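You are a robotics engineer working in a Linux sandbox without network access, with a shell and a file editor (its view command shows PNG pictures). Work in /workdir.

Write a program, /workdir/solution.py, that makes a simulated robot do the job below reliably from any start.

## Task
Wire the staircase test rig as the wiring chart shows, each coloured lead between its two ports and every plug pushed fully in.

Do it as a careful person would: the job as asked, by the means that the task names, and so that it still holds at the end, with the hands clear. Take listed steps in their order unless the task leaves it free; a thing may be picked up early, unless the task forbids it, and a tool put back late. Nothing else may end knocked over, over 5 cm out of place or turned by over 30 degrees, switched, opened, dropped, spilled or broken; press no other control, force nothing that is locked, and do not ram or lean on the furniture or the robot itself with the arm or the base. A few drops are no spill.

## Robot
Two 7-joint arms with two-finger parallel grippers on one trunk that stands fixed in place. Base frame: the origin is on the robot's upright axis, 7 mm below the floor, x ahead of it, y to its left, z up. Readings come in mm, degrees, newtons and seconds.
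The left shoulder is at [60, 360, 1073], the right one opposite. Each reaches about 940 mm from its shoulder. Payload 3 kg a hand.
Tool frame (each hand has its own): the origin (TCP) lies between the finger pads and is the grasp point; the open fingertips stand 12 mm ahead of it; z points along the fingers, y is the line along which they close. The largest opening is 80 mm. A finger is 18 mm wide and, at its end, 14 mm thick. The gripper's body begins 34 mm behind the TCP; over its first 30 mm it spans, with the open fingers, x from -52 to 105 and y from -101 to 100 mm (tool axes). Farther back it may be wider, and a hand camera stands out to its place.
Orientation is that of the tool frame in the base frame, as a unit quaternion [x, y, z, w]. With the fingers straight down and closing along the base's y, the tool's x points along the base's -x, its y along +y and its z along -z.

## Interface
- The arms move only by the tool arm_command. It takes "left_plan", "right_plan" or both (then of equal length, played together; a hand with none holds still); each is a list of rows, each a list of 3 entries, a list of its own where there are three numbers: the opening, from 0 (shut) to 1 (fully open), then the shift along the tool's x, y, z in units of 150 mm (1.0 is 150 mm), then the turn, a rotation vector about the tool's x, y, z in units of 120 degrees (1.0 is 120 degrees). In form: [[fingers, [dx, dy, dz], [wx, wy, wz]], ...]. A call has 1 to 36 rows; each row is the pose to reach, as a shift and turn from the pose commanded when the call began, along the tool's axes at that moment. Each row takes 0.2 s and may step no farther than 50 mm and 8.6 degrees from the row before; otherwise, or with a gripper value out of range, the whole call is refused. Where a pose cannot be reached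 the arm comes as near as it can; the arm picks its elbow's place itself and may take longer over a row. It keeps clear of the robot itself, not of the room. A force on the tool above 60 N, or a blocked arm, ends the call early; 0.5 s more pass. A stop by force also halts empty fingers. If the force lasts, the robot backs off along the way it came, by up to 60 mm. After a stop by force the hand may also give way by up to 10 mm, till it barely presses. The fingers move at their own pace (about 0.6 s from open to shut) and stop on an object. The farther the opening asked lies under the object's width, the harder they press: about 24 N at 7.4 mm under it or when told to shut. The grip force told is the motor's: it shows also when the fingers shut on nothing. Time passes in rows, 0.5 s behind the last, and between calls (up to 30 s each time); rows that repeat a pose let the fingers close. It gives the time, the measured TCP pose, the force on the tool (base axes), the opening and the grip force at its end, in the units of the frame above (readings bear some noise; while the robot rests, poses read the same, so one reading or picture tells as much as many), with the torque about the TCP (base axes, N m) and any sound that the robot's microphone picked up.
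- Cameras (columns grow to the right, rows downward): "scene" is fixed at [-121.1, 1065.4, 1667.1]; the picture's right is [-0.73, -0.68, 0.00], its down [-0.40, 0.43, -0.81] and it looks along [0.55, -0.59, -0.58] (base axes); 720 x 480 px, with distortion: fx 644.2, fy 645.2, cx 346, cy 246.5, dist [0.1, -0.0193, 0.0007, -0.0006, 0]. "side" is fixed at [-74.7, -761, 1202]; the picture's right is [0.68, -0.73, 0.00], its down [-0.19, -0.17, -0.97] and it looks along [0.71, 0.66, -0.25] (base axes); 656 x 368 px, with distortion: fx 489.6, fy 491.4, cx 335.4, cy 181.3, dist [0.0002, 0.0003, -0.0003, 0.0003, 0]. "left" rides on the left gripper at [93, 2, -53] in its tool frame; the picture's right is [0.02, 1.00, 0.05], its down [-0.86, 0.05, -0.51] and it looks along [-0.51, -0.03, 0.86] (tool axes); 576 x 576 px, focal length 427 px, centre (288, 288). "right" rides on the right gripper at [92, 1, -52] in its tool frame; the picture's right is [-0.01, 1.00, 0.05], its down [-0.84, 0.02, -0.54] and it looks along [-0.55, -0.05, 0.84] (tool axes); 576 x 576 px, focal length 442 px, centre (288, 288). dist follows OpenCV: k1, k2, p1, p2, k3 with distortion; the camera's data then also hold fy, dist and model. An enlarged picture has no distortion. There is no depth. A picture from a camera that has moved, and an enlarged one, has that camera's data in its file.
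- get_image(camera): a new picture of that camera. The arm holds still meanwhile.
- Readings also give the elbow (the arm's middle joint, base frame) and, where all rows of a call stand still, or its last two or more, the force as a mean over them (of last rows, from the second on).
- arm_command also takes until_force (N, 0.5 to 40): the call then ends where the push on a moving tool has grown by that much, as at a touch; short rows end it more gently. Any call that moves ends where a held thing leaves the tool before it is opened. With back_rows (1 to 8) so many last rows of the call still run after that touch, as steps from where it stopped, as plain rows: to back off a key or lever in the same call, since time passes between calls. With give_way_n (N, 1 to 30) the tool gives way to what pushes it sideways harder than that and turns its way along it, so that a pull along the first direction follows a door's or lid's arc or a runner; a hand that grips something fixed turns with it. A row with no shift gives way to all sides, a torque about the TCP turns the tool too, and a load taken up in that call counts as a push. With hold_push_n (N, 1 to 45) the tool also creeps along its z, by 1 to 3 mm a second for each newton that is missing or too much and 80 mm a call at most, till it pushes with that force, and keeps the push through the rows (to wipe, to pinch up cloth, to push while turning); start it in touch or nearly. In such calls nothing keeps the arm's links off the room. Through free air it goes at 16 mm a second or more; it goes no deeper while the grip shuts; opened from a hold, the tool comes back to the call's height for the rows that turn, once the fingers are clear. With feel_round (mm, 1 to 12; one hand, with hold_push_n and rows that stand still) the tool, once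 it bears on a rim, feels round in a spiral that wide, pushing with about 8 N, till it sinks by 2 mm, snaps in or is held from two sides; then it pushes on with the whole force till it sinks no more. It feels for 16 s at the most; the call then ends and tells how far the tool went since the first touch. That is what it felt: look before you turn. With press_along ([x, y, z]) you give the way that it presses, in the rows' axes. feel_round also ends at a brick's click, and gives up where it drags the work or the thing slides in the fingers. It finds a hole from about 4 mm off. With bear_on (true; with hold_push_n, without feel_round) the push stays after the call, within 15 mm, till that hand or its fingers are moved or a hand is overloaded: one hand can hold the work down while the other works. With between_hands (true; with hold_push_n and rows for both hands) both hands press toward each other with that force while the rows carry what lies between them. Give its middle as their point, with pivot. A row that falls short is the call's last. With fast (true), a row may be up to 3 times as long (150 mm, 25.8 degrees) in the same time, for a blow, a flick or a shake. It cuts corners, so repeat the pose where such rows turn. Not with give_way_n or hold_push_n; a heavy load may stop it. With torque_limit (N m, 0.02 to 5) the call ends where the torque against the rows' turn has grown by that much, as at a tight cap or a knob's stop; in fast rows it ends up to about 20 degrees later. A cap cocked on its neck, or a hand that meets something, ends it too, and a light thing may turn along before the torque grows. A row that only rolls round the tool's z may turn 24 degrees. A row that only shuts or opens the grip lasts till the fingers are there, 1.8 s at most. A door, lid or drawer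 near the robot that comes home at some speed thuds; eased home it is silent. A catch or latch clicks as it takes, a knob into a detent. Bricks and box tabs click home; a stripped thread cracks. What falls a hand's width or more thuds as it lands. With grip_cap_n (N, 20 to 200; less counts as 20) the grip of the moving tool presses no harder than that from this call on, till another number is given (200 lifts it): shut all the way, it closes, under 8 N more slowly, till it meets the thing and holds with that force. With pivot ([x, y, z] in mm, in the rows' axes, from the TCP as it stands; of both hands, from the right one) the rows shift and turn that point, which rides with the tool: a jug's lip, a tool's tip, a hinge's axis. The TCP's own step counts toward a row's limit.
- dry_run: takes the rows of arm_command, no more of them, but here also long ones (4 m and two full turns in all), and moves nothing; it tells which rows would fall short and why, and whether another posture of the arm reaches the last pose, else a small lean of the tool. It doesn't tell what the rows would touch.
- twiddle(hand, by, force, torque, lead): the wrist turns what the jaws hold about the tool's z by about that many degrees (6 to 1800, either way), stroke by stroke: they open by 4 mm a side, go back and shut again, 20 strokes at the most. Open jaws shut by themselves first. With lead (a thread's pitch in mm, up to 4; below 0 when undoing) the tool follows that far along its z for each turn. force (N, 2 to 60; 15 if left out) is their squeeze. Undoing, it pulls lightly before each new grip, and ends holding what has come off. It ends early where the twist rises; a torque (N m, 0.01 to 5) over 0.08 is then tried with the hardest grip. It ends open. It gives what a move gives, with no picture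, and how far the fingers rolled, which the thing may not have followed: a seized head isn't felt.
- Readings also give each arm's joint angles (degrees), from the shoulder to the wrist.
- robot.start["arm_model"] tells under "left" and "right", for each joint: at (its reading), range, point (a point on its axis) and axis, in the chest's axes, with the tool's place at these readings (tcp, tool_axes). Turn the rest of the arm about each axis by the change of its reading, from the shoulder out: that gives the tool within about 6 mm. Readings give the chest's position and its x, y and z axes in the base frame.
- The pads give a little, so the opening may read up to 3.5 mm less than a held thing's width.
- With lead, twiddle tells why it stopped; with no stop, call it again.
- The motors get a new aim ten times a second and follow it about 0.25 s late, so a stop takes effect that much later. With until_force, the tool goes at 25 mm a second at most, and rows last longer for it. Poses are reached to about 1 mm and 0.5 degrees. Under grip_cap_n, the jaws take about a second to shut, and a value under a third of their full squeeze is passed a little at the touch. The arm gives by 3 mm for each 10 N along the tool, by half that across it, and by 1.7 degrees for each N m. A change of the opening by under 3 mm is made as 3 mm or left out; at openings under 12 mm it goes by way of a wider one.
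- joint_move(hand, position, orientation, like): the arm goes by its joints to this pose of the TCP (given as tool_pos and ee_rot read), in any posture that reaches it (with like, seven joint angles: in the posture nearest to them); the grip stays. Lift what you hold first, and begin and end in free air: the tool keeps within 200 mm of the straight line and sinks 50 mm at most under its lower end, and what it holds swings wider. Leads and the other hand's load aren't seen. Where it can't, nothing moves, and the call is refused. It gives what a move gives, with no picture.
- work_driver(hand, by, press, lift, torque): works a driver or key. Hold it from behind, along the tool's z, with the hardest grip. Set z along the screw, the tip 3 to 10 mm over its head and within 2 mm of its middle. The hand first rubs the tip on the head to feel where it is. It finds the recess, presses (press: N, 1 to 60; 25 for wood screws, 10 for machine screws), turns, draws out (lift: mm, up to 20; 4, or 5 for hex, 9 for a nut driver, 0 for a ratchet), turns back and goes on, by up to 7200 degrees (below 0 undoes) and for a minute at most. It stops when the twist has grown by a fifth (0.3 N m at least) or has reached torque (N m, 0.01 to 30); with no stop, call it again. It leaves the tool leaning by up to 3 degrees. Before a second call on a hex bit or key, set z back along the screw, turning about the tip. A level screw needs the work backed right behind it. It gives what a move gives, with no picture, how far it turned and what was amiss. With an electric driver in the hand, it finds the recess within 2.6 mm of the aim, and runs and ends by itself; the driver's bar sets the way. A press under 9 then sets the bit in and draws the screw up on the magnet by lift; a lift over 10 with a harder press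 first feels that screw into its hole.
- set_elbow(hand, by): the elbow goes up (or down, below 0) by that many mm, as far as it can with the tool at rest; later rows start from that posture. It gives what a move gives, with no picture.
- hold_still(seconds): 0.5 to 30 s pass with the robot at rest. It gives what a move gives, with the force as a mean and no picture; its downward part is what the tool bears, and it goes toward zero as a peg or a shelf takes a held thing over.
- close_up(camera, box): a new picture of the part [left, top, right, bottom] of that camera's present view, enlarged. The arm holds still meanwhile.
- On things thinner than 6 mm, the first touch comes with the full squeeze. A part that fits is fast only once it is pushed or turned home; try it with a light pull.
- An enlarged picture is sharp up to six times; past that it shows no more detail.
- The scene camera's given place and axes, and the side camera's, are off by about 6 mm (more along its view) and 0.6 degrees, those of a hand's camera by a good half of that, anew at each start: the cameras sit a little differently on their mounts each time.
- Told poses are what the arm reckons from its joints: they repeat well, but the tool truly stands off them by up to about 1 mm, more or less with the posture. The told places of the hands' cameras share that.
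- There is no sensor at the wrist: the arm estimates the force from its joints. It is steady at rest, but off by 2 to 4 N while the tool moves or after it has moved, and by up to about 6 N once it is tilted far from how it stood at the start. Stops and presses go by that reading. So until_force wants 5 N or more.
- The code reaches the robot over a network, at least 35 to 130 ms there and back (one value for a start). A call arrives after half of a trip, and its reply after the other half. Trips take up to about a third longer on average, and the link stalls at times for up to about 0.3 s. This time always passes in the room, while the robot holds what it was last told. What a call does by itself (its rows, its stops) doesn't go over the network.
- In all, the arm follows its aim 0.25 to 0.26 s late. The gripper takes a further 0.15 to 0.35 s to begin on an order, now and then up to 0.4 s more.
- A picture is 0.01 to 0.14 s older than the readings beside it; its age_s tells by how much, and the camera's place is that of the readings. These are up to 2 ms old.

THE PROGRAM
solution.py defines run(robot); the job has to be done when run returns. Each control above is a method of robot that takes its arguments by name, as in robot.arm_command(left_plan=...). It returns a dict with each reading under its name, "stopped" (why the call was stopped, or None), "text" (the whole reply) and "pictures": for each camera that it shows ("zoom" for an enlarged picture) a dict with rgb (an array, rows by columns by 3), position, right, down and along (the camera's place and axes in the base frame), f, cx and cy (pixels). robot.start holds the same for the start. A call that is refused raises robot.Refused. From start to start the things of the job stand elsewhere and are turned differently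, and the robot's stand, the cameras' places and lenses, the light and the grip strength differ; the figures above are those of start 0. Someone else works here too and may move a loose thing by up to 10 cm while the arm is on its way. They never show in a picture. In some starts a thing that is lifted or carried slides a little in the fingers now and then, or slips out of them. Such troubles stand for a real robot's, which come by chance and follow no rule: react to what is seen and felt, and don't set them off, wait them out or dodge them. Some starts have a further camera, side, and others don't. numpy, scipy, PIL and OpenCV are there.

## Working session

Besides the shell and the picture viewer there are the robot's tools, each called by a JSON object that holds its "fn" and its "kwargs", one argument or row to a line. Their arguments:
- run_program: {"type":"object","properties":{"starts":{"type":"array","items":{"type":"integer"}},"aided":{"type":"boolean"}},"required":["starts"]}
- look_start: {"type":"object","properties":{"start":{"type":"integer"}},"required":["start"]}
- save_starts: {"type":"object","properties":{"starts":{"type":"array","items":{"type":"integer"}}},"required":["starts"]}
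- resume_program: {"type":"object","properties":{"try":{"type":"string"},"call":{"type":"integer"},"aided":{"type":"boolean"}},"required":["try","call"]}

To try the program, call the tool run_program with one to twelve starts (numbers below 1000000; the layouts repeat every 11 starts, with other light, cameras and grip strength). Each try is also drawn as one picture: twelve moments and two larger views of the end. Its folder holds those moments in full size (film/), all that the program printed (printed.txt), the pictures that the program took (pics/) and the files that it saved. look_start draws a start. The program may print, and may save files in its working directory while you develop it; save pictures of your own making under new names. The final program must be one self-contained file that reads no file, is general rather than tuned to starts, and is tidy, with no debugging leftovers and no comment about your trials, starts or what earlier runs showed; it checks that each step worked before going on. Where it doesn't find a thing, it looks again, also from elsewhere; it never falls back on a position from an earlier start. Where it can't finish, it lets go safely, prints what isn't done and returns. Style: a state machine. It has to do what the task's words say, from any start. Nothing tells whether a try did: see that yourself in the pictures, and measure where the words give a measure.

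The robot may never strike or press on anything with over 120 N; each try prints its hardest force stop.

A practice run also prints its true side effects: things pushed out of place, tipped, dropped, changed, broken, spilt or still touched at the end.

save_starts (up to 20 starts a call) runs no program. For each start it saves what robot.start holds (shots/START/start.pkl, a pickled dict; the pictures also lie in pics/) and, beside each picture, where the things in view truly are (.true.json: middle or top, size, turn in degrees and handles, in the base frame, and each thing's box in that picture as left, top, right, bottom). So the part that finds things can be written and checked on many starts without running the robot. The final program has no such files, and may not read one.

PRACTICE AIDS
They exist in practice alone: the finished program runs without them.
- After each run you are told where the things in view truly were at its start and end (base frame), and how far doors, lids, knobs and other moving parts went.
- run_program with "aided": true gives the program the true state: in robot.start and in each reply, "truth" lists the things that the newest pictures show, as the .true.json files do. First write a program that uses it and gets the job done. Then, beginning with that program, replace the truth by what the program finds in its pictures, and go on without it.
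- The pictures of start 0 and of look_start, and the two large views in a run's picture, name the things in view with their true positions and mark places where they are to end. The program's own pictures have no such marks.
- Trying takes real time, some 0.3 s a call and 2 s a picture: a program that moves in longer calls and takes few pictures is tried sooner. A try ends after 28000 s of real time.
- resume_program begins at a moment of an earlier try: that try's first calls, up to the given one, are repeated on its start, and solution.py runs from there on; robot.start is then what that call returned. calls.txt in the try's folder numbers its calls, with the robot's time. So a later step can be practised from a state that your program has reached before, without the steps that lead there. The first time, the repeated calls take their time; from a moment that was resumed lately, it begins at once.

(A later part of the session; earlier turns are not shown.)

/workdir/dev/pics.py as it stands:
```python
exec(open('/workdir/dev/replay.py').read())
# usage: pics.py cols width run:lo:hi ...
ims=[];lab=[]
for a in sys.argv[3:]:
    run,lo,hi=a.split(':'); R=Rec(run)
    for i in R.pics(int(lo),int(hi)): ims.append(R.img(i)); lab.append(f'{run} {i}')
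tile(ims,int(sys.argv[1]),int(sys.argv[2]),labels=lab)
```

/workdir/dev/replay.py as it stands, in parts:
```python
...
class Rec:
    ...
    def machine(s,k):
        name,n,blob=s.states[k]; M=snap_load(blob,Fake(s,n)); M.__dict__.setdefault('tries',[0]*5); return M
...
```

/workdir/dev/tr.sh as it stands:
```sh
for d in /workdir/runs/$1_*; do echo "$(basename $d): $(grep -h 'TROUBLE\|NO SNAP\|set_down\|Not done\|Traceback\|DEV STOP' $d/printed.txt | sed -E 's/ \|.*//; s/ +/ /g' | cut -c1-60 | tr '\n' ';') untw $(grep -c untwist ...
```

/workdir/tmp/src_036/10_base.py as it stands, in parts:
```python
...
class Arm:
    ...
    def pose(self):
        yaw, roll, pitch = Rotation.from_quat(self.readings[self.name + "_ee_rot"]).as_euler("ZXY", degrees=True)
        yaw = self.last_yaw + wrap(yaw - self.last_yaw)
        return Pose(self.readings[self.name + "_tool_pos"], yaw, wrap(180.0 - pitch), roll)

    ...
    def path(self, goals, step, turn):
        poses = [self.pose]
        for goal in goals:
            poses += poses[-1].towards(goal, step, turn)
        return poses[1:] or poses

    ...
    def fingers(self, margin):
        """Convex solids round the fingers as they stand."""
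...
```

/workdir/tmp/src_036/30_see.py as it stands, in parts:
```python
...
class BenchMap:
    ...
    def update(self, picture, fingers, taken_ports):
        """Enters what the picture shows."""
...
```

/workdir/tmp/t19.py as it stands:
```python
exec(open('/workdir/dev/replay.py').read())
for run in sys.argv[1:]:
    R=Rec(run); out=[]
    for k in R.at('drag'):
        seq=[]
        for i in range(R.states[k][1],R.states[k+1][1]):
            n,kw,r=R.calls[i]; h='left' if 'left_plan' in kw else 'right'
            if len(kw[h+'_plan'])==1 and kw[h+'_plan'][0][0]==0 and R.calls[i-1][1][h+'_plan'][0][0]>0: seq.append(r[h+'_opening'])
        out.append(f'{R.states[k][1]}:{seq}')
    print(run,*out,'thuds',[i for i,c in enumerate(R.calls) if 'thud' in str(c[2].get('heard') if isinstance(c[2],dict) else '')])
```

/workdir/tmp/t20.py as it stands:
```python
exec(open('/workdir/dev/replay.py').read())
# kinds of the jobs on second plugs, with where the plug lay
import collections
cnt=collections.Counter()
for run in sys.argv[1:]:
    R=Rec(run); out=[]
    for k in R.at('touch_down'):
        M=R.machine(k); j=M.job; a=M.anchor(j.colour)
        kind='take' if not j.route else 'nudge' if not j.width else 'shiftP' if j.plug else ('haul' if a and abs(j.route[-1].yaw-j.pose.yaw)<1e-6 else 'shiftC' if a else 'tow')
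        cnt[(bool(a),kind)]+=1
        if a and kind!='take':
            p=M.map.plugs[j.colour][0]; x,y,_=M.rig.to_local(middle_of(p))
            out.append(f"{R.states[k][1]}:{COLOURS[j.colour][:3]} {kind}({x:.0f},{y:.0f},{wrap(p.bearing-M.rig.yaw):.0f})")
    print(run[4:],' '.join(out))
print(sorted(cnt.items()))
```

{"fn": "run_program", "kwargs": {
  "starts": [84,85,86,87,88,89,90,91,92,93,94,101]
}}

```text
start 84: the program ran to its end; ended at 973 s after 457 calls; force stops 0; side effects: none; picture: runs/036_start84/film.png
truly, at the start (base frame, mm): brown test lead middle [642.0, 171.0, 737.0]; brown plug middle [750.0, 200.0, 741.0], turned -86.0 degrees; brown plug middle [753.0, 157.0, 741.0], turned -86.0 degrees; black test lead middle [625.0, 399.0, 737.0]; black plug middle [737.0, 407.0, 741.0], turned -97.0 degrees; black plug middle [732.0, 363.0, 741.0], turned -97.0 degrees; yellow test lead middle [626.0, 248.0, 737.0]; yellow plug middle [733.0, 280.0, 741.0], turned -85.0 degrees; yellow plug middle [737.0, 236.0, 741.0], turned -85.0 degrees; red test lead middle [786.0, -370.0, 737.0]; red plug middle [880.0, -304.0, 741.0], turned -81.0 degrees; red plug middle [887.0, -348.0, 741.0], turned -81.0 degrees; blue test lead middle [682.0, -523.0, 737.0]; blue plug middle [794.0, -531.0, 741.0], turned -105.0 degrees; blue plug middle [782.0, -573.0, 741.0], turned -105.0 degrees; right test rig rocker middle [760.0, -181.0, 815.0], turned to -6.0 degrees (shut -6.0, open 6.0)
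truly, at the end (base frame, mm): brown test lead middle [599.0, -8.0, 750.0]; brown plug middle [701.0, -49.0, 764.0], turned -91.0 degrees; brown plug middle [702.0, 5.0, 764.0], turned -91.0 degrees; black test lead middle [621.0, -27.0, 756.0]; black plug middle [700.0, -141.0, 764.0], turned -91.0 degrees; black plug middle [703.0, 83.0, 764.0], turned -90.0 degrees; yellow test lead middle [622.0, -66.0, 755.0]; yellow plug middle [699.0, -180.0, 764.0], turned -91.0 degrees; yellow plug middle [702.0, 44.0, 764.0], turned -90.0 degrees; red test lead middle [596.0, -248.0, 750.0]; red plug middle [698.0, -272.0, 764.0], turned -91.0 degrees; red plug middle [699.0, -219.0, 764.0], turned -91.0 degrees; blue test lead middle [615.0, -199.0, 757.0]; blue plug middle [697.0, -311.0, 764.0], turned -91.0 degrees; blue plug middle [700.0, -88.0, 764.0], turned -91.0 degrees
truly, parts that move: right test rig rocker turns from -6 (shut) to 6 (open) degrees: -6 at the start, -6 to -6 on the way, -6 at the end; left test rig rocker turns from -6 (shut) to 6 (open) degrees: -6 at the start, -6 to -6 on the way, -6 at the end

start 85: the program ran to its end; ended at 1017 s after 476 calls; force stops 0; side effects: none; picture: runs/036_start85/film.png
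truly, at the start (base frame, mm): brown test lead middle [797.0, 155.0, 736.0]; brown plug middle [904.0, 176.0, 739.0], turned -85.0 degrees; brown plug middle [907.0, 132.0, 739.0], turned -85.0 degrees; black test lead middle [817.0, 218.0, 736.0]; black plug middle [918.0, 262.0, 739.0], turned -78.0 degrees; black plug middle [928.0, 219.0, 739.0], turned -78.0 degrees; yellow test lead middle [703.0, 285.0, 736.0]; yellow plug middle [808.0, 319.0, 739.0], turned -83.0 degrees; yellow plug middle [813.0, 276.0, 739.0], turned -83.0 degrees; red test lead middle [778.0, -448.0, 736.0]; red plug middle [855.0, -369.0, 739.0], turned -57.0 degrees; red plug middle [881.0, -406.0, 739.0], turned -55.0 degrees; blue test lead middle [706.0, -493.0, 747.0]; blue plug middle [807.0, -530.0, 739.0], turned 140.0 degrees; blue plug middle [780.0, -574.0, 739.0], turned -64.0 degrees; right test rig rocker middle [758.0, -167.0, 809.0], turned to -6.0 degrees (shut -6.0, open 6.0)
truly, at the end (base frame, mm): brown test lead middle [603.0, -9.0, 746.0]; brown plug middle [705.0, -41.0, 761.0], turned -93.0 degrees; brown plug middle [708.0, 9.0, 761.0], turned -92.0 degrees; black test lead middle [618.0, -18.0, 761.0]; black plug middle [702.0, -128.0, 761.0], turned -92.0 degrees; black plug middle [711.0, 82.0, 761.0], turned -92.0 degrees; yellow test lead middle [623.0, -55.0, 753.0]; yellow plug middle [700.0, -165.0, 761.0], turned -93.0 degrees; yellow plug middle [709.0, 46.0, 761.0], turned -92.0 degrees; red test lead middle [597.0, -239.0, 748.0]; red plug middle [696.0, -252.0, 761.0], turned -92.0 degrees; red plug middle [698.0, -202.0, 761.0], turned -93.0 degrees; blue test lead middle [627.0, -179.0, 752.0]; blue plug middle [695.0, -288.0, 761.0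], turned -70.0 degrees; blue plug middle [704.0, -78.0, 761.0], turned -92.0 degrees
truly, parts that move: right test rig rocker turns from -6 (shut) to 6 (open) degrees: -6 at the start, -6 to -6 on the way, -6 at the end; left test rig rocker turns from -6 (shut) to 6 (open) degrees: -6 at the start, -6 to -6 on the way, -6 at the end

start 86: the program ran to its end; ended at 1147 s after 537 calls; force stops 0; side effects: none; picture: runs/036_start86/film.png
truly, at the start (base frame, mm): brown test lead middle [819.0, 203.0, 738.0]; brown plug middle [927.0, 181.0, 741.0], turned -113.0 degrees; brown plug middle [913.0, 140.0, 741.0], turned -113.0 degrees; black test lead middle [810.0, 396.0, 738.0]; black plug middle [921.0, 393.0, 741.0], turned -103.0 degrees; black plug middle [912.0, 351.0, 741.0], turned -103.0 degrees; yellow test lead middle [788.0, 239.0, 739.0]; yellow plug middle [880.0, 295.0, 741.0], turned -75.0 degrees; yellow plug middle [901.0, 253.0, 741.0], turned -71.0 degrees; red test lead middle [687.0, -384.0, 738.0]; red plug middle [797.0, -371.0, 741.0], turned -95.0 degrees; red plug middle [793.0, -415.0, 741.0], turned -95.0 degrees; blue test lead middle [757.0, -567.0, 738.0]; blue plug middle [850.0, -506.0, 741.0], turned -68.0 degrees; blue plug middle [866.0, -546.0, 741.0], turned -68.0 degrees; right test rig rocker middle [807.0, -161.0, 813.0], turned to -6.0 degrees (shut -6.0, open 6.0)
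truly, at the end (base frame, mm): brown test lead middle [651.0, -5.0, 757.0]; brown plug middle [746.0, -34.0, 764.0], turned -89.0 degrees; brown plug middle [745.0, 17.0, 764.0], turned -89.0 degrees; black test lead middle [657.0, -13.0, 775.0]; black plug middle [747.0, -124.0, 764.0], turned -89.0 degrees; black plug middle [744.0, 92.0, 764.0], turned -89.0 degrees; yellow test lead middle [664.0, -53.0, 755.0]; yellow plug middle [748.0, -161.0, 764.0], turned -89.0 degrees; yellow plug middle [745.0, 55.0, 763.0], turned -89.0 degrees; red test lead middle [655.0, -214.0, 756.0]; red plug middle [749.0, -251.0, 763.0], turned -89.0 degrees; red plug middle [749.0, -199.0, 763.0], turned -89.0 degrees; blue test lead middle [659.0, -187.0, 770.0]; blue plug middle [750.0, -288.0, 764.0], turned -90.0 degrees; blue plug middle [747.0, -72.0, 764.0], turned -89.0 degrees
truly, parts that move: right test rig rocker turns from -6 (shut) to 6 (open) degrees: -6 at the start, -6 to -6 on the way, -6 at the end; left test rig rocker turns from -6 (shut) to 6 (open) degrees: -6 at the start, -6 to -6 on the way, -6 at the end

start 87: the program ran to its end; ended at 857 s after 399 calls; force stops 0; side effects: none; picture: runs/036_start87/film.png
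truly, at the start (base frame, mm): brown test lead middle [728.0, 293.0, 739.0]; brown plug middle [839.0, 289.0, 743.0], turned -103.0 degrees; brown plug middle [829.0, 246.0, 743.0], turned -103.0 degrees; black test lead middle [668.0, 507.0, 739.0]; black plug middle [777.0, 531.0, 743.0], turned -89.0 degrees; black plug middle [778.0, 487.0, 743.0], turned -89.0 degrees; yellow test lead middle [594.0, 364.0, 739.0]; yellow plug middle [698.0, 402.0, 743.0], turned -81.0 degrees; yellow plug middle [705.0, 358.0, 743.0], turned -81.0 degrees; red test lead middle [754.0, -283.0, 739.0]; red plug middle [865.0, -283.0, 743.0], turned -102.0 degrees; red plug middle [856.0, -326.0, 743.0], turned -102.0 degrees; blue test lead middle [647.0, -455.0, 739.0]; blue plug middle [746.0, -404.0, 743.0], turned -74.0 degrees; blue plug middle [758.0, -446.0, 743.0], turned -74.0 degrees; left test rig rocker middle [754.0, 146.0, 815.0], turned to -6.0 degrees (shut -6.0, open 6.0)
truly, at the end (base frame, mm): brown test lead middle [597.0, 80.0, 752.0]; brown plug middle [703.0, 51.0, 765.0], turned -85.0 degrees; brown plug middle [698.0, 102.0, 765.0], turned -85.0 degrees; black test lead middle [618.0, 63.0, 758.0]; black plug middle [711.0, -39.0, 766.0], turned -85.0 degrees; black plug middle [691.0, 179.0, 766.0], turned -84.0 degrees; yellow test lead middle [626.0, 25.0, 757.0]; yellow plug middle [715.0, -77.0, 765.0], turned -85.0 degrees; yellow plug middle [694.0, 140.0, 765.0], turned -84.0 degrees; red test lead middle [619.0, -158.0, 753.0]; red plug middle [724.0, -167.0, 765.0], turned -85.0 degrees; red plug middle [719.0, -116.0, 766.0], turned -85.0 degrees; blue test lead middle [637.0, -105.0, 759.0]; blue plug middle [727.0, -205.0, 765.0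], turned -85.0 degrees; blue plug middle [706.0, 13.0, 766.0], turned -85.0 degrees
truly, parts that move: left test rig rocker turns from -6 (shut) to 6 (open) degrees: -6 at the start, -6 to -6 on the way, -6 at the end; right test rig rocker turns from -6 (shut) to 6 (open) degrees: -6 at the start, -6 to -6 on the way, -6 at the end

start 88: the program ran to its end; ended at 880 s after 415 calls; force stops 0; side effects: none; picture: runs/036_start88/film.png
truly, at the start (base frame, mm): brown test lead middle [562.0, 393.0, 750.0]; brown plug middle [673.0, 399.0, 754.0], turned -98.0 degrees; brown plug middle [667.0, 356.0, 754.0], turned -98.0 degrees; black test lead middle [612.0, 614.0, 750.0]; black plug middle [721.0, 587.0, 754.0], turned -115.0 degrees; black plug middle [702.0, 547.0, 754.0], turned -115.0 degrees; yellow test lead middle [770.0, 366.0, 750.0]; yellow plug middle [866.0, 413.0, 754.0], turned -68.0 degrees; yellow plug middle [883.0, 372.0, 754.0], turned -68.0 degrees; red test lead middle [716.0, -240.0, 750.0]; red plug middle [816.0, -192.0, 754.0], turned -76.0 degrees; red plug middle [827.0, -234.0, 754.0], turned -76.0 degrees; blue test lead middle [745.0, -309.0, 750.0]; blue plug middle [856.0, -296.0, 754.0], turned -95.0 degrees; blue plug middle [853.0, -340.0, 754.0], turned -95.0 degrees; right test rig rocker middle [787.0, 34.0, 826.0], turned to -6.0 degrees (shut -6.0, open 6.0)
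truly, at the end (base frame, mm): brown test lead middle [591.0, 162.0, 761.0]; brown plug middle [699.0, 146.0, 776.0], turned -77.0 degrees; brown plug middle [688.0, 197.0, 776.0], turned -77.0 degrees; black test lead middle [624.0, 147.0, 768.0]; black plug middle [720.0, 58.0, 776.0], turned -77.0 degrees; black plug middle [670.0, 272.0, 776.0], turned -76.0 degrees; yellow test lead middle [620.0, 112.0, 770.0]; yellow plug middle [728.0, 20.0, 776.0], turned -77.0 degrees; yellow plug middle [679.0, 234.0, 776.0], turned -77.0 degrees; red test lead middle [644.0, -73.0, 763.0]; red plug middle [749.0, -68.0, 776.0], turned -77.0 degrees; red plug middle [737.0, -18.0, 776.0], turned -77.0 degrees; blue test lead middle [654.0, -18.0, 770.0]; blue plug middle [757.0, -106.0, 776.0], turned -77.0 degrees; blue plug middle [708.0, 108.0, 776.0], turned -77.0 degrees; left test rig rocker middle [738.0, 248.0, 826.0], turned to -6.0 degrees (shut -6.0, open 6.0)
truly, parts that move: right test rig rocker turns from -6 (shut) to 6 (open) degrees: -6 at the start, -6 to -6 on the way, -6 at the end; left test rig rocker turns from -6 (shut) to 6 (open) degrees: -6 at the start, -6 to -6 on the way, -6 at the end

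start 89: the program ran to its end; ended at 1053 s after 484 calls; force stops 0; side effects: none; picture: runs/036_start89/film.png
truly, at the start (base frame, mm): brown test lead middle [768.0, 256.0, 749.0]; brown plug middle [862.0, 199.0, 751.0], turned -131.0 degrees; brown plug middle [846.0, 178.0, 751.0], turned -126.0 degrees; black test lead middle [665.0, 402.0, 747.0]; black plug middle [777.0, 409.0, 751.0], turned -98.0 degrees; black plug middle [771.0, 365.0, 751.0], turned -98.0 degrees; yellow test lead middle [775.0, 278.0, 749.0]; yellow plug middle [883.0, 302.0, 751.0], turned -88.0 degrees; yellow plug middle [882.0, 282.0, 751.0], turned -77.0 degrees; red test lead middle [822.0, -350.0, 747.0]; red plug middle [933.0, -334.0, 751.0], turned -117.0 degrees; red plug middle [913.0, -374.0, 751.0], turned -117.0 degrees; blue test lead middle [819.0, -434.0, 747.0]; blue plug middle [930.0, -433.0, 751.0], turned -101.0 degrees; blue plug middle [922.0, -476.0, 751.0], turned -101.0 degrees; right test rig rocker middle [791.0, -162.0, 823.0], turned to -6.0 degrees (shut -6.0, open 6.0)
truly, at the end (base frame, mm): brown test lead middle [637.0, 19.0, 759.0]; brown plug middle [735.0, -32.0, 773.0], turned -92.0 degrees; brown plug middle [737.0, 20.0, 773.0], turned -92.0 degrees; black test lead middle [664.0, -11.0, 763.0]; black plug middle [732.0, -122.0, 773.0], turned -92.0 degrees; black plug middle [739.0, 96.0, 773.0], turned -91.0 degrees; yellow test lead middle [661.0, -56.0, 757.0]; yellow plug middle [738.0, 58.0, 773.0], turned -91.0 degrees; yellow plug middle [731.0, -160.0, 773.0], turned -92.0 degrees; red test lead middle [636.0, -237.0, 763.0]; red plug middle [730.0, -199.0, 773.0], turned -92.0 degrees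; red plug middle [728.0, -250.0, 773.0], turned -92.0 degrees; blue test lead middle [640.0, -184.0, 764.0]; blue plug middle [727.0, -289.0, 773.0], turned -92.0 degrees; blue plug middle [734.0, -70.0, 773.0], turned -92.0 degrees
truly, parts that move: right test rig rocker turns from -6 (shut) to 6 (open) degrees: -6 at the start, -6 to -6 on the way, -6 at the end; left test rig rocker turns from -6 (shut) to 6 (open) degrees: -6 at the start, -6 to -6 on the way, -6 at the end

start 90: the program ran to its end; ended at 1192 s after 554 calls; force stops 0; side effects: none; picture: runs/036_start90/film.png
truly, at the start (base frame, mm): brown test lead middle [666.0, 186.0, 742.0]; brown plug middle [764.0, 132.0, 746.0], turned -130.0 degrees; brown plug middle [735.0, 99.0, 746.0], turned -130.0 degrees; black test lead middle [707.0, 365.0, 742.0]; black plug middle [815.0, 337.0, 746.0], turned -116.0 degrees; black plug middle [796.0, 298.0, 746.0], turned -116.0 degrees; yellow test lead middle [803.0, 214.0, 742.0]; yellow plug middle [911.0, 185.0, 746.0], turned -117.0 degrees; yellow plug middle [891.0, 145.0, 746.0], turned -117.0 degrees; red test lead middle [776.0, -513.0, 748.0]; red plug middle [875.0, -464.0, 746.0], turned -75.0 degrees; red plug middle [887.0, -507.0, 746.0], turned -75.0 degrees; blue test lead middle [701.0, -462.0, 742.0]; blue plug middle [797.0, -519.0, 746.0], turned -132.0 degrees; blue plug middle [768.0, -552.0, 746.0], turned -132.0 degrees; right test rig rocker middle [751.0, -230.0, 819.0], turned to -6.0 degrees (shut -6.0, open 6.0)
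truly, at the end (base frame, mm): brown test lead middle [608.0, -61.0, 752.0]; brown plug middle [707.0, -95.0, 768.0], turned -97.0 degrees; brown plug middle [713.0, -43.0, 768.0], turned -97.0 degrees; black test lead middle [633.0, -66.0, 764.0]; black plug middle [696.0, -184.0, 768.0], turned -97.0 degrees; black plug middle [723.0, 33.0, 768.0], turned -96.0 degrees; yellow test lead middle [619.0, -98.0, 764.0]; yellow plug middle [692.0, -223.0, 768.0], turned -97.0 degrees; yellow plug middle [718.0, -5.0, 768.0], turned -97.0 degrees; red test lead middle [586.0, -297.0, 756.0]; red plug middle [681.0, -313.0, 768.0], turned -97.0 degrees; red plug middle [687.0, -261.0, 768.0], turned -97.0 degrees; blue test lead middle [608.0, -233.0, 764.0]; blue plug middle [676.0, -351.0, 768.0], turned -97.0 degrees; blue plug middle [702.0, -133.0, 768.0], turned -97.0 degrees; right test rig rocker middle [751.0, -230.0, 819.0], turned to -6.0 degrees (shut -6.0, open 6.0)
truly, parts that move: right test rig rocker turns from -6 (shut) to 6 (open) degrees: -6 at the start, -6 to -6 on the way, -6 at the end; left test rig rocker turns from -6 (shut) to 6 (open) degrees: -6 at the start, -6 to -6 on the way, -6 at the end

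start 91: the program ran to its end; ended at 1445 s after 699 calls; force stops 0; side effects: none; picture: runs/036_start91/film.png
truly, at the start (base frame, mm): brown test lead middle [706.0, 162.0, 742.0]; brown plug middle [791.0, 233.0, 746.0], turned -61.0 degrees; brown plug middle [812.0, 195.0, 746.0], turned -62.0 degrees; black test lead middle [627.0, 449.0, 742.0]; black plug middle [731.0, 408.0, 746.0], turned -123.0 degrees; black plug middle [707.0, 372.0, 746.0], turned -123.0 degrees; yellow test lead middle [793.0, 256.0, 742.0]; yellow plug middle [882.0, 292.0, 746.0], turned -57.0 degrees; yellow plug middle [906.0, 255.0, 746.0], turned -57.0 degrees; red test lead middle [660.0, -390.0, 742.0]; red plug middle [759.0, -340.0, 746.0], turned -75.0 degrees; red plug middle [770.0, -383.0, 746.0], turned -75.0 degrees; blue test lead middle [782.0, -401.0, 742.0]; blue plug middle [893.0, -391.0, 746.0], turned -124.0 degrees; blue plug middle [869.0, -428.0, 746.0], turned -124.0 degrees; right test rig rocker middle [763.0, -142.0, 817.0], turned to -6.0 degrees (shut -6.0, open 6.0)
truly, at the end (base frame, mm): brown test lead middle [592.0, 95.0, 761.0]; brown plug middle [705.0, 36.0, 768.0], turned -90.0 degrees; brown plug middle [656.0, 205.0, 746.0], turned 64.0 degrees; black test lead middle [625.0, 5.0, 758.0]; black plug middle [705.0, -103.0, 768.0], turned -91.0 degrees; black plug middle [705.0, 111.0, 768.0], turned -90.0 degrees; yellow test lead middle [627.0, -33.0, 769.0]; yellow plug middle [705.0, -141.0, 768.0], turned -91.0 degrees; yellow plug middle [705.0, 74.0, 768.0], turned -90.0 degrees; red test lead middle [604.0, -217.0, 754.0]; red plug middle [704.0, -230.0, 768.0], turned -90.0 degrees; red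 plug middle [704.0, -179.0, 768.0], turned -90.0 degrees; blue test lead middle [629.0, -157.0, 766.0]; blue plug middle [704.0, -268.0, 768.0], turned -91.0 degrees; blue plug middle [705.0, -53.0, 768.0], turned -90.0 degrees
truly, parts that move: right test rig rocker turns from -6 (shut) to 6 (open) degrees: -6 at the start, -6 to -6 on the way, -6 at the end; left test rig rocker turns from -6 (shut) to 6 (open) degrees: -6 at the start, -6 to -6 on the way, -6 at the end

start 92: the program ran to its end; ended at 1037 s after 470 calls; force stops 0; side effects: none; picture: runs/036_start92/film.png
truly, at the start (base frame, mm): brown test lead middle [744.0, 121.0, 739.0]; brown plug middle [851.0, 153.0, 743.0], turned -85.0 degrees; brown plug middle [855.0, 109.0, 743.0], turned -85.0 degrees; black test lead middle [656.0, 345.0, 739.0]; black plug middle [766.0, 366.0, 743.0], turned -90.0 degrees; black plug middle [765.0, 322.0, 743.0], turned -90.0 degrees; yellow test lead middle [738.0, 241.0, 739.0]; yellow plug middle [849.0, 248.0, 743.0], turned -98.0 degrees; yellow plug middle [843.0, 204.0, 743.0], turned -98.0 degrees; red test lead middle [800.0, -494.0, 742.0]; red plug middle [902.0, -449.0, 743.0], turned -82.0 degrees; red plug middle [909.0, -493.0, 743.0], turned -82.0 degrees; blue test lead middle [652.0, -474.0, 739.0]; blue plug middle [762.0, -459.0, 743.0], turned -94.0 degrees; blue plug middle [759.0, -503.0, 743.0], turned -94.0 degrees; right test rig rocker middle [756.0, -218.0, 815.0], turned to -6.0 degrees (shut -6.0, open 6.0)
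truly, at the end (base frame, mm): brown test lead middle [607.0, -44.0, 753.0]; brown plug middle [708.0, -85.0, 765.0], turned -95.0 degrees; brown plug middle [713.0, -34.0, 765.0], turned -95.0 degrees; black test lead middle [641.0, -60.0, 753.0]; black plug middle [720.0, 42.0, 765.0], turned -95.0 degrees; black plug middle [700.0, -175.0, 765.0], turned 72.0 degrees; yellow test lead middle [624.0, -96.0, 758.0]; yellow plug middle [697.0, -213.0, 765.0], turned -95.0 degrees; yellow plug middle [716.0, 4.0, 765.0], turned -95.0 degrees; red test lead middle [590.0, -274.0, 752.0]; red plug middle [689.0, -303.0, 765.0], turned -95.0 degrees; red plug middle [693.0, -251.0, 765.0], turned -95.0 degrees; blue test lead middle [613.0, -226.0, 759.0]; blue plug middle [685.0, -341.0, 765.0], turned -95.0 degrees; blue plug middle [705.0, -123.0, 765.0], turned -95.0 degrees
truly, parts that move: right test rig rocker turns from -6 (shut) to 6 (open) degrees: -6 at the start, -6 to -6 on the way, -6 at the end; left test rig rocker turns from -6 (shut) to 6 (open) degrees: -6 at the start, -6 to -6 on the way, -6 at the end

start 93: the program ran to its end; ended at 1078 s after 498 calls; force stops 0; side effects: none; picture: runs/036_start93/film.png
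truly, at the start (base frame, mm): brown test lead middle [742.0, 97.0, 738.0]; brown plug middle [854.0, 102.0, 742.0], turned -99.0 degrees; brown plug middle [848.0, 59.0, 742.0], turned -99.0 degrees; black test lead middle [741.0, 213.0, 738.0]; black plug middle [849.0, 259.0, 742.0], turned -74.0 degrees; black plug middle [840.0, 237.0, 742.0], turned -62.0 degrees; yellow test lead middle [799.0, 157.0, 738.0]; yellow plug middle [910.0, 169.0, 742.0], turned -91.0 degrees; yellow plug middle [905.0, 124.0, 742.0], turned -100.0 degrees; red test lead middle [780.0, -454.0, 739.0]; red plug middle [890.0, -451.0, 742.0], turned -130.0 degrees; red plug middle [862.0, -485.0, 742.0], turned -130.0 degrees; blue test lead middle [548.0, -678.0, 738.0]; blue plug middle [644.0, -621.0, 742.0], turned -71.0 degrees; blue plug middle [658.0, -662.0, 742.0], turned -71.0 degrees; right test rig rocker middle [728.0, -283.0, 815.0], turned to -6.0 degrees (shut -6.0, open 6.0)
truly, at the end (base frame, mm): brown test lead middle [600.0, -115.0, 756.0]; brown plug middle [687.0, -145.0, 764.0], turned -98.0 degrees; brown plug middle [695.0, -94.0, 764.0], turned -98.0 degrees; black test lead middle [617.0, -126.0, 748.0]; black plug middle [706.0, -17.0, 764.0], turned -98.0 degrees; black plug middle [674.0, -235.0, 764.0], turned -98.0 degrees; yellow test lead middle [598.0, -148.0, 769.0]; yellow plug middle [668.0, -274.0, 764.0], turned -99.0 degrees; yellow plug middle [700.0, -56.0, 764.0], turned -98.0 degrees; red test lead middle [559.0, -320.0, 750.0]; red plug middle [655.0, -364.0, 764.0], turned -99.0 degrees; red plug middle [663.0, -312.0, 764.0], turned -98.0 degrees; blue test lead middle [585.0, -282.0, 759.0]; blue plug middle [649.0, -402.0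, 764.0], turned -99.0 degrees; blue plug middle [681.0, -184.0, 764.0], turned -98.0 degrees; right test rig rocker middle [728.0, -283.0, 815.0], turned to -6.0 degrees (shut -6.0, open 6.0)
truly, parts that move: right test rig rocker turns from -6 (shut) to 6 (open) degrees: -6 at the start, -6 to -6 on the way, -6 at the end; left test rig rocker turns from -6 (shut) to 6 (open) degrees: -6 at the start, -6 to -6 on the way, -6 at the end

start 94: the program ran to its end; ended at 957 s after 443 calls; force stops 0; side effects: none; picture: runs/036_start94/film.png
truly, at the start (base frame, mm): brown test lead middle [647.0, 179.0, 734.0]; brown plug middle [729.0, 254.0, 737.0], turned -59.0 degrees; brown plug middle [752.0, 217.0, 737.0], turned -59.0 degrees; black test lead middle [624.0, 445.0, 734.0]; black plug middle [734.0, 456.0, 737.0], turned -96.0 degrees; black plug middle [729.0, 412.0, 737.0], turned -96.0 degrees; yellow test lead middle [762.0, 284.0, 734.0]; yellow plug middle [856.0, 320.0, 737.0], turned -64.0 degrees; yellow plug middle [875.0, 280.0, 737.0], turned -64.0 degrees; red test lead middle [663.0, -282.0, 734.0]; red plug middle [762.0, -331.0, 737.0], turned -128.0 degrees; red plug middle [735.0, -366.0, 737.0], turned -128.0 degrees; blue test lead middle [779.0, -437.0, 734.0]; blue plug middle [887.0, -460.0, 737.0], turned -113.0 degrees; blue plug middle [870.0, -501.0, 737.0], turned -113.0 degrees; left test rig rocker middle [774.0, 79.0, 807.0], turned to -6.0 degrees (shut -6.0, open 6.0)
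truly, at the end (base frame, mm): brown test lead middle [615.0, 32.0, 743.0]; brown plug middle [716.0, -8.0, 759.0], turned -90.0 degrees; brown plug middle [716.0, 42.0, 759.0], turned -90.0 degrees; black test lead middle [640.0, 10.0, 750.0]; black plug middle [716.0, -95.0, 759.0], turned -90.0 degrees; black plug middle [716.0, 116.0, 759.0], turned -89.0 degrees; yellow test lead middle [628.0, -23.0, 754.0]; yellow plug middle [716.0, -133.0, 759.0], turned -90.0 degrees; yellow plug middle [716.0, 79.0, 759.0], turned -90.0 degrees; red test lead middle [623.0, -182.0, 751.0]; red plug middle [716.0, -220.0, 759.0], turned -90.0 degrees; red plug middle [716.0, -170.0, 759.0], turned -90.0 degrees; blue test lead middle [626.0, -156.0, 765.0]; blue plug middle [716.0, -257.0, 759.0], turned -91.0 degrees; blue plug middle [716.0, -45.0, 759.0], turned -90.0 degrees
truly, parts that move: left test rig rocker turns from -6 (shut) to 6 (open) degrees: -6 at the start, -6 to -6 on the way, -6 at the end; right test rig rocker turns from -6 (shut) to 6 (open) degrees: -6 at the start, -6 to -6 on the way, -6 at the end

start 101: the program ran to its end; ended at 1127 s after 520 calls; force stops 0; side effects: none; picture: runs/036_start101/film.png
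truly, at the start (base frame, mm): brown test lead middle [666.0, 186.0, 742.0]; brown plug middle [764.0, 132.0, 746.0], turned -130.0 degrees; brown plug middle [735.0, 99.0, 746.0], turned -130.0 degrees; black test lead middle [707.0, 365.0, 742.0]; black plug middle [815.0, 337.0, 746.0], turned -116.0 degrees; black plug middle [796.0, 298.0, 746.0], turned -116.0 degrees; yellow test lead middle [803.0, 214.0, 742.0]; yellow plug middle [911.0, 185.0, 746.0], turned -117.0 degrees; yellow plug middle [891.0, 145.0, 746.0], turned -117.0 degrees; red test lead middle [776.0, -513.0, 748.0]; red plug middle [875.0, -464.0, 746.0], turned -75.0 degrees; red plug middle [887.0, -507.0, 746.0], turned -75.0 degrees; blue test lead middle [701.0, -462.0, 742.0]; blue plug middle [797.0, -519.0, 746.0], turned -132.0 degrees; blue plug middle [768.0, -552.0, 746.0], turned -132.0 degrees; right test rig rocker middle [751.0, -230.0, 819.0], turned to -6.0 degrees (shut -6.0, open 6.0)
truly, at the end (base frame, mm): brown test lead middle [616.0, -65.0, 758.0]; brown plug middle [707.0, -95.0, 768.0], turned -97.0 degrees; brown plug middle [713.0, -43.0, 768.0], turned -97.0 degrees; black test lead middle [633.0, -66.0, 761.0]; black plug middle [696.0, -184.0, 768.0], turned -97.0 degrees; black plug middle [723.0, 33.0, 768.0], turned -96.0 degrees; yellow test lead middle [618.0, -98.0, 774.0]; yellow plug middle [692.0, -223.0, 768.0], turned -98.0 degrees; yellow plug middle [718.0, -5.0, 768.0], turned -96.0 degrees; red test lead middle [584.0, -286.0, 756.0]; red plug middle [681.0, -313.0, 768.0], turned -97.0 degrees; red plug middle [687.0, -261.0, 768.0], turned -97.0 degrees; blue test lead middle [608.0, -233.0, 768.0]; blue plug middle [676.0, -351.0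, 768.0], turned -97.0 degrees; blue plug middle [702.0, -133.0, 768.0], turned -97.0 degrees; right test rig rocker middle [751.0, -230.0, 819.0], turned to -6.0 degrees (shut -6.0, open 6.0)
truly, parts that move: right test rig rocker turns from -6 (shut) to 6 (open) degrees: -6 at the start, -6 to -6 on the way, -6 at the end; left test rig rocker turns from -6 (shut) to 6 (open) degrees: -6 at the start, -6 to -6 on the way, -6 at the end
```

```bash
cd /workdir && bash dev/tr.sh 036; python3 tmp/t19.py $(ls runs | grep ^036) | grep -v "^[0-9_a-z]*\( [0-9]*:\[0.0\]\)* thuds \[\]$"; python3 tmp/t20.py $(ls runs | grep ^036)
```

```text
036_start101:  untw 2
036_start84:  untw 2
036_start85:  untw 2
036_start86:  TROUBLE choose: no loose plug is in view and within reach; untw 2
036_start87:  untw 0
036_start88:  untw 1
036_start89:  untw 4
036_start90:  TROUBLE drag: the hand met something, or lost what it held; untw 3
036_start91:  TROUBLE choose: no loose plug is in view and within reach; TROUBLE choose: no loose plug is in view and within reach; TROUBLE choose: no loose plug is in view and within reach; TROUBLE choose: no loose plug is in view and within reach; TROUBLE choose: no loose plug is in view and within reach; TROUBLE choose: no loose plug is in view and within reach; TROUBLE choose: no loose plug is in view and within reach; TROUBLE choose: no loose plug is in view and within reach; TROUBLE choose: no loose plug is in view and within reach; TROUBLE choose: no loose plug is in view and within reach; TROUBLE choose: no loose plug is in view and within reach; TROUBLE choose: no loose plug is in view and within reach; TROUBLE choose: no loose plug is in view and within reach;DEV STOP; untw 29
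036_start92:  untw 0
036_start93:  untw 19
036_start94:  untw 0
036_start90 84:[0.0] 118:[0.0] 170:[] 259:[0.0] 309:[0.0] 361:[0.0] 380:[0.0] 476:[0.0] thuds []
start101 77:bla shiftC(-35,411,44) 263:yel shiftP(-28,358,40)
start84 78:yel shiftP(-16,352,36) 256:bro shiftP(-57,320,44)
start85 79:yel shiftC(23,354,38)
start86 97:yel shiftP(-27,403,52) 457:bla shiftP(54,431,44)
start87 
start88 
start89 79:bla shiftP(-18,441,47) 182:yel shiftP(-8,440,61)
start90 78:bla shiftC(-7,435,42) 164:bla shiftP(-118,283,60) 303:yel shiftP(1,373,42)
start91 
start92 108:bla shiftP(1,451,50) 169:yel shiftP(61,364,34)
start93 99:bla shiftP(-43,493,65) 287:yel shiftP(40,376,37)
start94 227:yel shiftP(49,300,33)
[((False, 'nudge'), 4), ((False, 'take'), 60), ((False, 'tow'), 43), ((True, 'shiftC'), 3), ((True, 'shiftP'), 14), ((True, 'take'), 59)]
```

```bash
cd /workdir && for r in 91 86 90; do python3 dev/log.py 036_start$r | sed 's/ untwist [lr] [-0-9]* [-0-9]*//g; s/ is in view and within reach | None//g' | cut -c1-1500; done; grep -n "TROUBLE" -B3 runs/036_start91/printed.txt | head -8;  grep -n "TROUBLE" -B3 runs/036_start86/printed.txt | head -8; grep untwist runs/036_start93/printed.txt | tr -d '\n' | tr -s ' '; cat tmp/t16.py
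```

```text
== 036_start91 ; 45G black pL [-19 456] [-33] P0t19 release@66 ; 77G black pL [-37 407] [47] P5t17 release@97 ; 107G brown cL [-81 211] [-63 25] o18 -> [-225 390] -110; 126G yellow cL [2 340] [84 0] o18 -> [-165 450] 65; 145G yellow pL [-14 364] [9] P1t17 release@164 ; 175G yellow pL [-22 406] [55] P6t22 release@196 ; 207G red cR [-125 -335] [109 0] o18 -> [-225 -540] 137; 227G red pR [-139 -390] [47] P8t18 release@247 ; 258G red pR [-91 -372] [-57] P7t13 release@277 ; 287G blue cR [-7 -346] [-81 0] o18 -> [-225 -480] -68; 306G blue pR [-71 -385] [-9] P9t18 release@326 ; 337G blue pR [-63 -427] [-83] P4t19 release@358 ; 376 brown pL [-72 301] [-10] o31; 380 brown pL [-72 301] [-10] o31; 384G brown pL [-61 346] [-29] P2t18 release@403  TROUBLE choose: no loose plug TROUBLE choose: no loose plug TROUBLE choose: no loose plug TROUBLE choose: no loose plug TROUBLE choose: no loose plug TROUBLE choose: no loose plug TROUBLE choose: no loose plug TROUBLE choose: no loose plug TROUBLE choose: no loose plug; 612 brown pL [-63 284] [-104 25] o36 -> [-110 306] -92 TROUBLE choose: no loose plug TROUBLE choose: no loose plug TROUBLE choose: no loose plug TROUBLE choose: no loose plug DEV STOP real 1507
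== 036_start86 ; 46G yellow cL [-32 308] [-64 0] o18 -> [-195 450] -100; 65G yellow pL [-50 365] [-17] P1t17 release@84 ; 95G yellow pL [-28 401] [53 0] -> [-132 302] 72; 114G yellow pR [-135 297] [71] P6t18 release@135 ; 146G brown cL [-4 330] [65 0] o18 -> [-135 540] 43; 166G brown pL [-43 391] [-47] P2t18 release@186 ; 196G brown pL [-9 381] [57] P3t16 release@217 ; 228G red cR [-151 -281] [-91 0] o18 -> [-225 -390] -64; 248G red pR [-86 -292] [23] P8t18 release@268 ; 279G red pR [-58 -338] [-33] P7t18 release@298 ; 309G blue cR [-80 -496] [-69 0] o18 -> [-135 -510] -71; 328G blue pR [16 -429] [17] P9t18 release@348 ; 359G blue pR [11 -430] [-41] P4t18 release@379 ; 400G black cL [-15 509] [-99 0] o18 -> [-75 510] -96; 421G black pL [89 455] [-7] P0t18 release@442 ; 455G black pL [53 430] [45 0] -> [-134 302] 76 TROUBLE choose: no loose plug; 500G black pR [-132 309] [57] P5t18 release@521  inspect@527 g5 0.0 g6 -0.4 g7 -0.0 g8 -0.0 g9 -0.4 g0 -0.0 g1 -0.2 g2 0.2 g3 0.6 g4 0.0 finish@533 All leads are in. real 1288
== 036_start90 ; 45G black pL [18 467] [-27] P0t18 release@65 ; 76G black cL [-41 404] [15 0] -> [-143 240] 53; 98 black pR [-120 276] [51]; 109G brown cL [-150 383] [47 0] o18 -> [-225 540] 31; 129G brown pL [-143 384] [-57] P2t18 release@150 ; 162G black pL [-119 288] [78 -40] o36 -> [-133 369] 88 TROUBLE drag: the hand met something, or lost what it held | None; 185G brown pL [-118 375] [79] P3t19 release@206 ; 217G black pR [-119 277] [67 13] P5t14 release@239 ; 250G yellow cL [-23 405] [64 0] o18 -> [-135 450] 63; 270G yellow pL [9 361] [-25] P1t17 release@290 ; 301G yellow pL [-0 372] [35 0] -> [-87 319] 47; 320G yellow pR [-88 317] [45] P6t18 release@342 ; 353G blue cR [-39 -260] [47 25] o18 -> [-225 -360] 82; 372G red cR [-50 -366] [100 0] -> [-165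 -510] 118; 392G red pR [-46 -377] [48] o28 P8t19 release@412 ; 423G red pR [-38 -396] [-59] P7t18 release@444 ; 455G blue NUDGE R [-34 -348] [7 0] o0 -> [-25 -383] 7; 468G blue cR [-72 -326] [-1 0] o11 -> [-91 -286] 23; 487G blue pR [-63 -270] [23] P9t19 release@506 ; 517G blue pR [-39 -334] [-29] P4t19 release@538  inspect@544 g5 0.4 g6 0.2 g7 0.2 g8 0.2 g9 0.0 g0 -0.2 g1 0.0 g2 -0.4 g3 0.0 g4 -0.2 finish@550 All leads are in. real 1364
154-[425 895s] choose 
155-[425 895s] survey 
156-[427 897s] choose 
157:  TROUBLE choose: no loose plug is in view and within reach | None
--
170-[444 932s] choose 
171-[444 932s] survey 
172-[446 935s] choose 
172-[485 1006s] choose 
173-[485 1006s] survey 
174-[487 1009s] choose 
175:  TROUBLE choose: no loose plug is in view and within reach | None
 untwist r -110 -50 untwist r -123 -45 untwist r -75 -50 untwist r -116 -48 untwist r -114 -47 untwist r -120 -45 untwist r -76 -56 untwist r -93 -56 untwist r -119 -62 untwist r -86 -62 untwist r -86 -62 untwist r -122 -58 untwist r -89 -58 untwist r -92 -57 untwist r -120 -60 untwist r -87 -59 untwist r -89 -59 untwist r -125 -59 untwist r -122 -59exec(open('/workdir/dev/replay.py').read())
ims=[];lab=[]
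for a in sys.argv[1:]:
    run,n,y=a.split(':'); R=Rec(run); k=max(k for k in R.at('choose') if R.states[k][1]<=int(n)); M=R.machine(k)
    im=draw_map(M.map); c=int(y)+820; ims.append(cv2.resize(im[40:420,c-190:c+190],None,fx=1.3,fy=1.3)); lab.append(a)
tile(ims,4,labels=lab)
```

```bash
cd /workdir && python3 dev/pics.py 4 480 036_start91:409:414 036_start86:469:474 && cp tmp/m.png tmp/m1.png && python3 tmp/t16.py 036_start91:414:280 036_start91:427:280 036_start86:473:280 036_start86:487:280 && python3 -c "
import cv2,numpy as np
a,b=cv2.imread('tmp/m1.png'),cv2.imread('tmp/m.png'); b=cv2.resize(b,(a.shape[1],b.shape[0]*a.shape[1]//b.shape[1])); cv2.imwrite('tmp/m.png',np.vstack([a,b]))"
```

```text
(no output)
```

View /workdir/tmp/m.png

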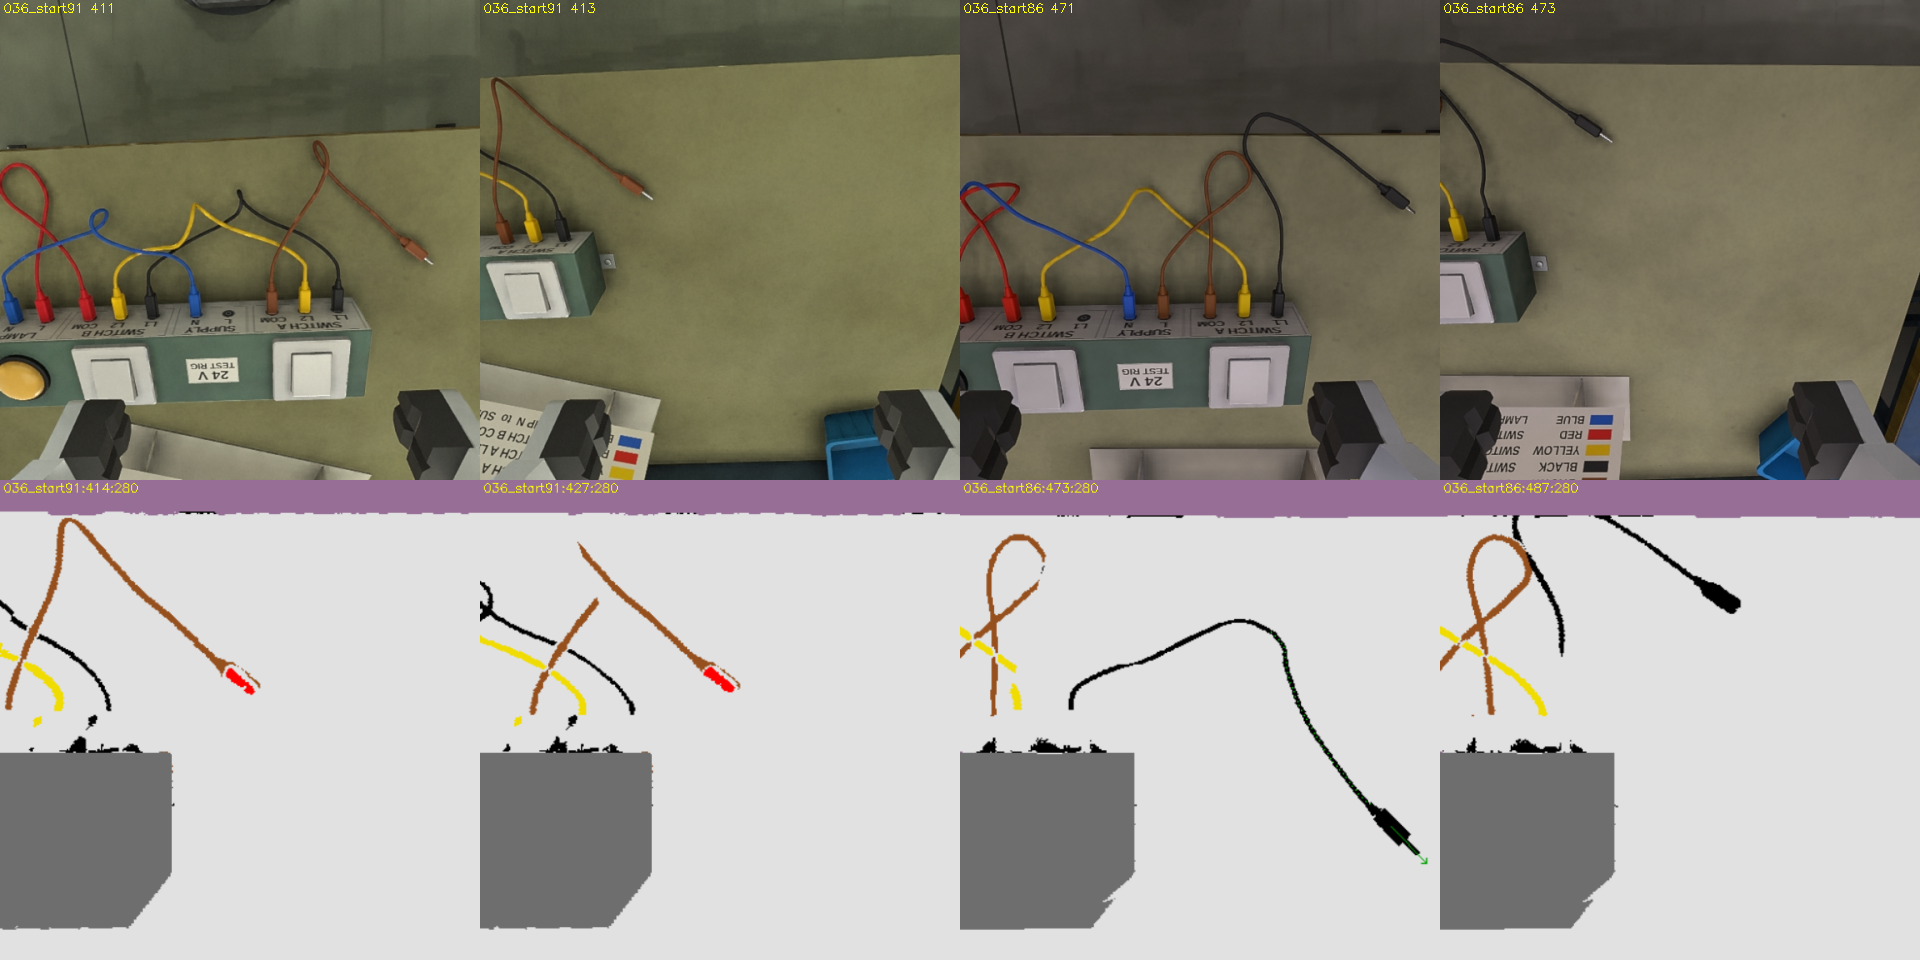

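```bash
cd /workdir && cat dev/data.py; ls shots | wc -l; ls shots | tr '\n' ' '; nproc; free -g | head -2; cat > tmp/t22.py <<'EOF'
exec(open('/workdir/dev/replay.py').read())
# survey pictures with the plugs that were later taken (as ground truth): saves tmp/sv/<run>.pkl
import os,multiprocessing as mp
os.makedirs('/workdir/tmp/sv',exist_ok=True)
def one(run):
    if os.path.exists(f'/workdir/tmp/sv/{run}.pkl'): return
    R=Rec(run); out=[]
    for k,(name,n,_) in enumerate(R.states[:-1]):
        if name not in('survey','approach'): continue
        pics=R.pics(n,R.states[k+1][1])
        if not pics: continue
        M=R.machine(k)
        for i in pics:
            h=R.calls[i][1]['camera']; A=M.arms[h]; r=R.calls[i][2]; A.readings.update(r)
            out.append(dict(i=i,hand=h,data=r['pictures'][h],mount=A.mount,fingers=A.fingers(3.0),pose=(A.pose.origin,A.pose.angles),seated=set(M.seated),state=name))
    rig=M.rig; pickle.dump(dict(rig=(rig.origin,rig.yaw,rig.scale),chart=M.map.chart_row,pics=out),open(f'/workdir/tmp/sv/{run}.pkl','wb'))
with mp.Pool(4) as p: p.map(one,sys.argv[1:],1)
EOF
time python3 tmp/t22.py $(ls runs | grep -E '^(012|013|024|029|036)'); du -sh tmp/sv
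```

```text
import pickle,glob,json,sys,os
sys.path.insert(0,'/workdir')
exec(''.join(open(f).read() for f in sorted(glob.glob('/workdir/src/*.py'))))
def survey(run,name,hand=None):
    o=pickle.load(open(f'{run}/out.pkl','rb')); hand=hand or ('right' if name.startswith('right') else 'left')
    d=dict(o[name],rgb=cv2.imread(f'{run}/{name}.png')[...,::-1].copy())
    return Picture(d,o[hand]['mount']),Rig(*o[hand]['rig']),o
PAL=np.array([[30,80,150],[0,0,0],[0,220,240],[0,0,255],[255,80,0],[225,225,225],[150,110,150],[110,110,110]],np.uint8)
def draw_map(m,traces=True):
    im=PAL[m.cells].copy()
    P=lambda X: np.column_stack(m.index(np.atleast_2d(X))[::-1]).astype(np.int32)
    for c,pl in m.plugs.items():
        for p in pl:
            a,b=P(p.to_base([[-15,0,0],[25,0,0]])); cv2.arrowedLine(im,tuple(a.tolist()),tuple(b.tolist()),(0,160,0),1)
            if traces:
                for q in P(m.trace(c,p,160)): im[q[1],q[0]]=(0,255,0)
    return im
class FakeArm:
    def __init__(s,state,h):
        s.pose=Frame(state[h+'_tool_pos'],Rotation.from_quat(state[h+'_ee_rot']).as_matrix()); s.opening=state[h+'_opening']
    fingers=Arm.fingers

def draw_job(im,m,j):
    P=lambda X: np.column_stack(m.index(np.atleast_2d(X))[::-1]).astype(np.int32)
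    cv2.polylines(im,[cv2.convexHull(P(j.pose.to_base(HAND)))],True,(200,0,200),1)
    for s in (1,-1): cv2.polylines(im,[cv2.convexHull(P(j.pose.to_base(box((-9,9),(s*j.opening/2,s*(j.opening/2+14)),[12]))))],True,(200,0,200),1)
    if j.route: cv2.arrowedLine(im,tuple(P(j.pose.origin)[0].tolist()),tuple(P(j.route[-1].origin)[0].tolist()),(200,0,200),1)
20
0 1 10 11 12 13 14 15 16 17 18 19 2 3 4 5 6 7 8 9 2
               total        used        free      shared  buff/cache   available
Mem:               3           0           3           0           0           3
1.3G	tmp/sv
real	2m21.853s
user	4m19.700s
sys	0m12.695s
```

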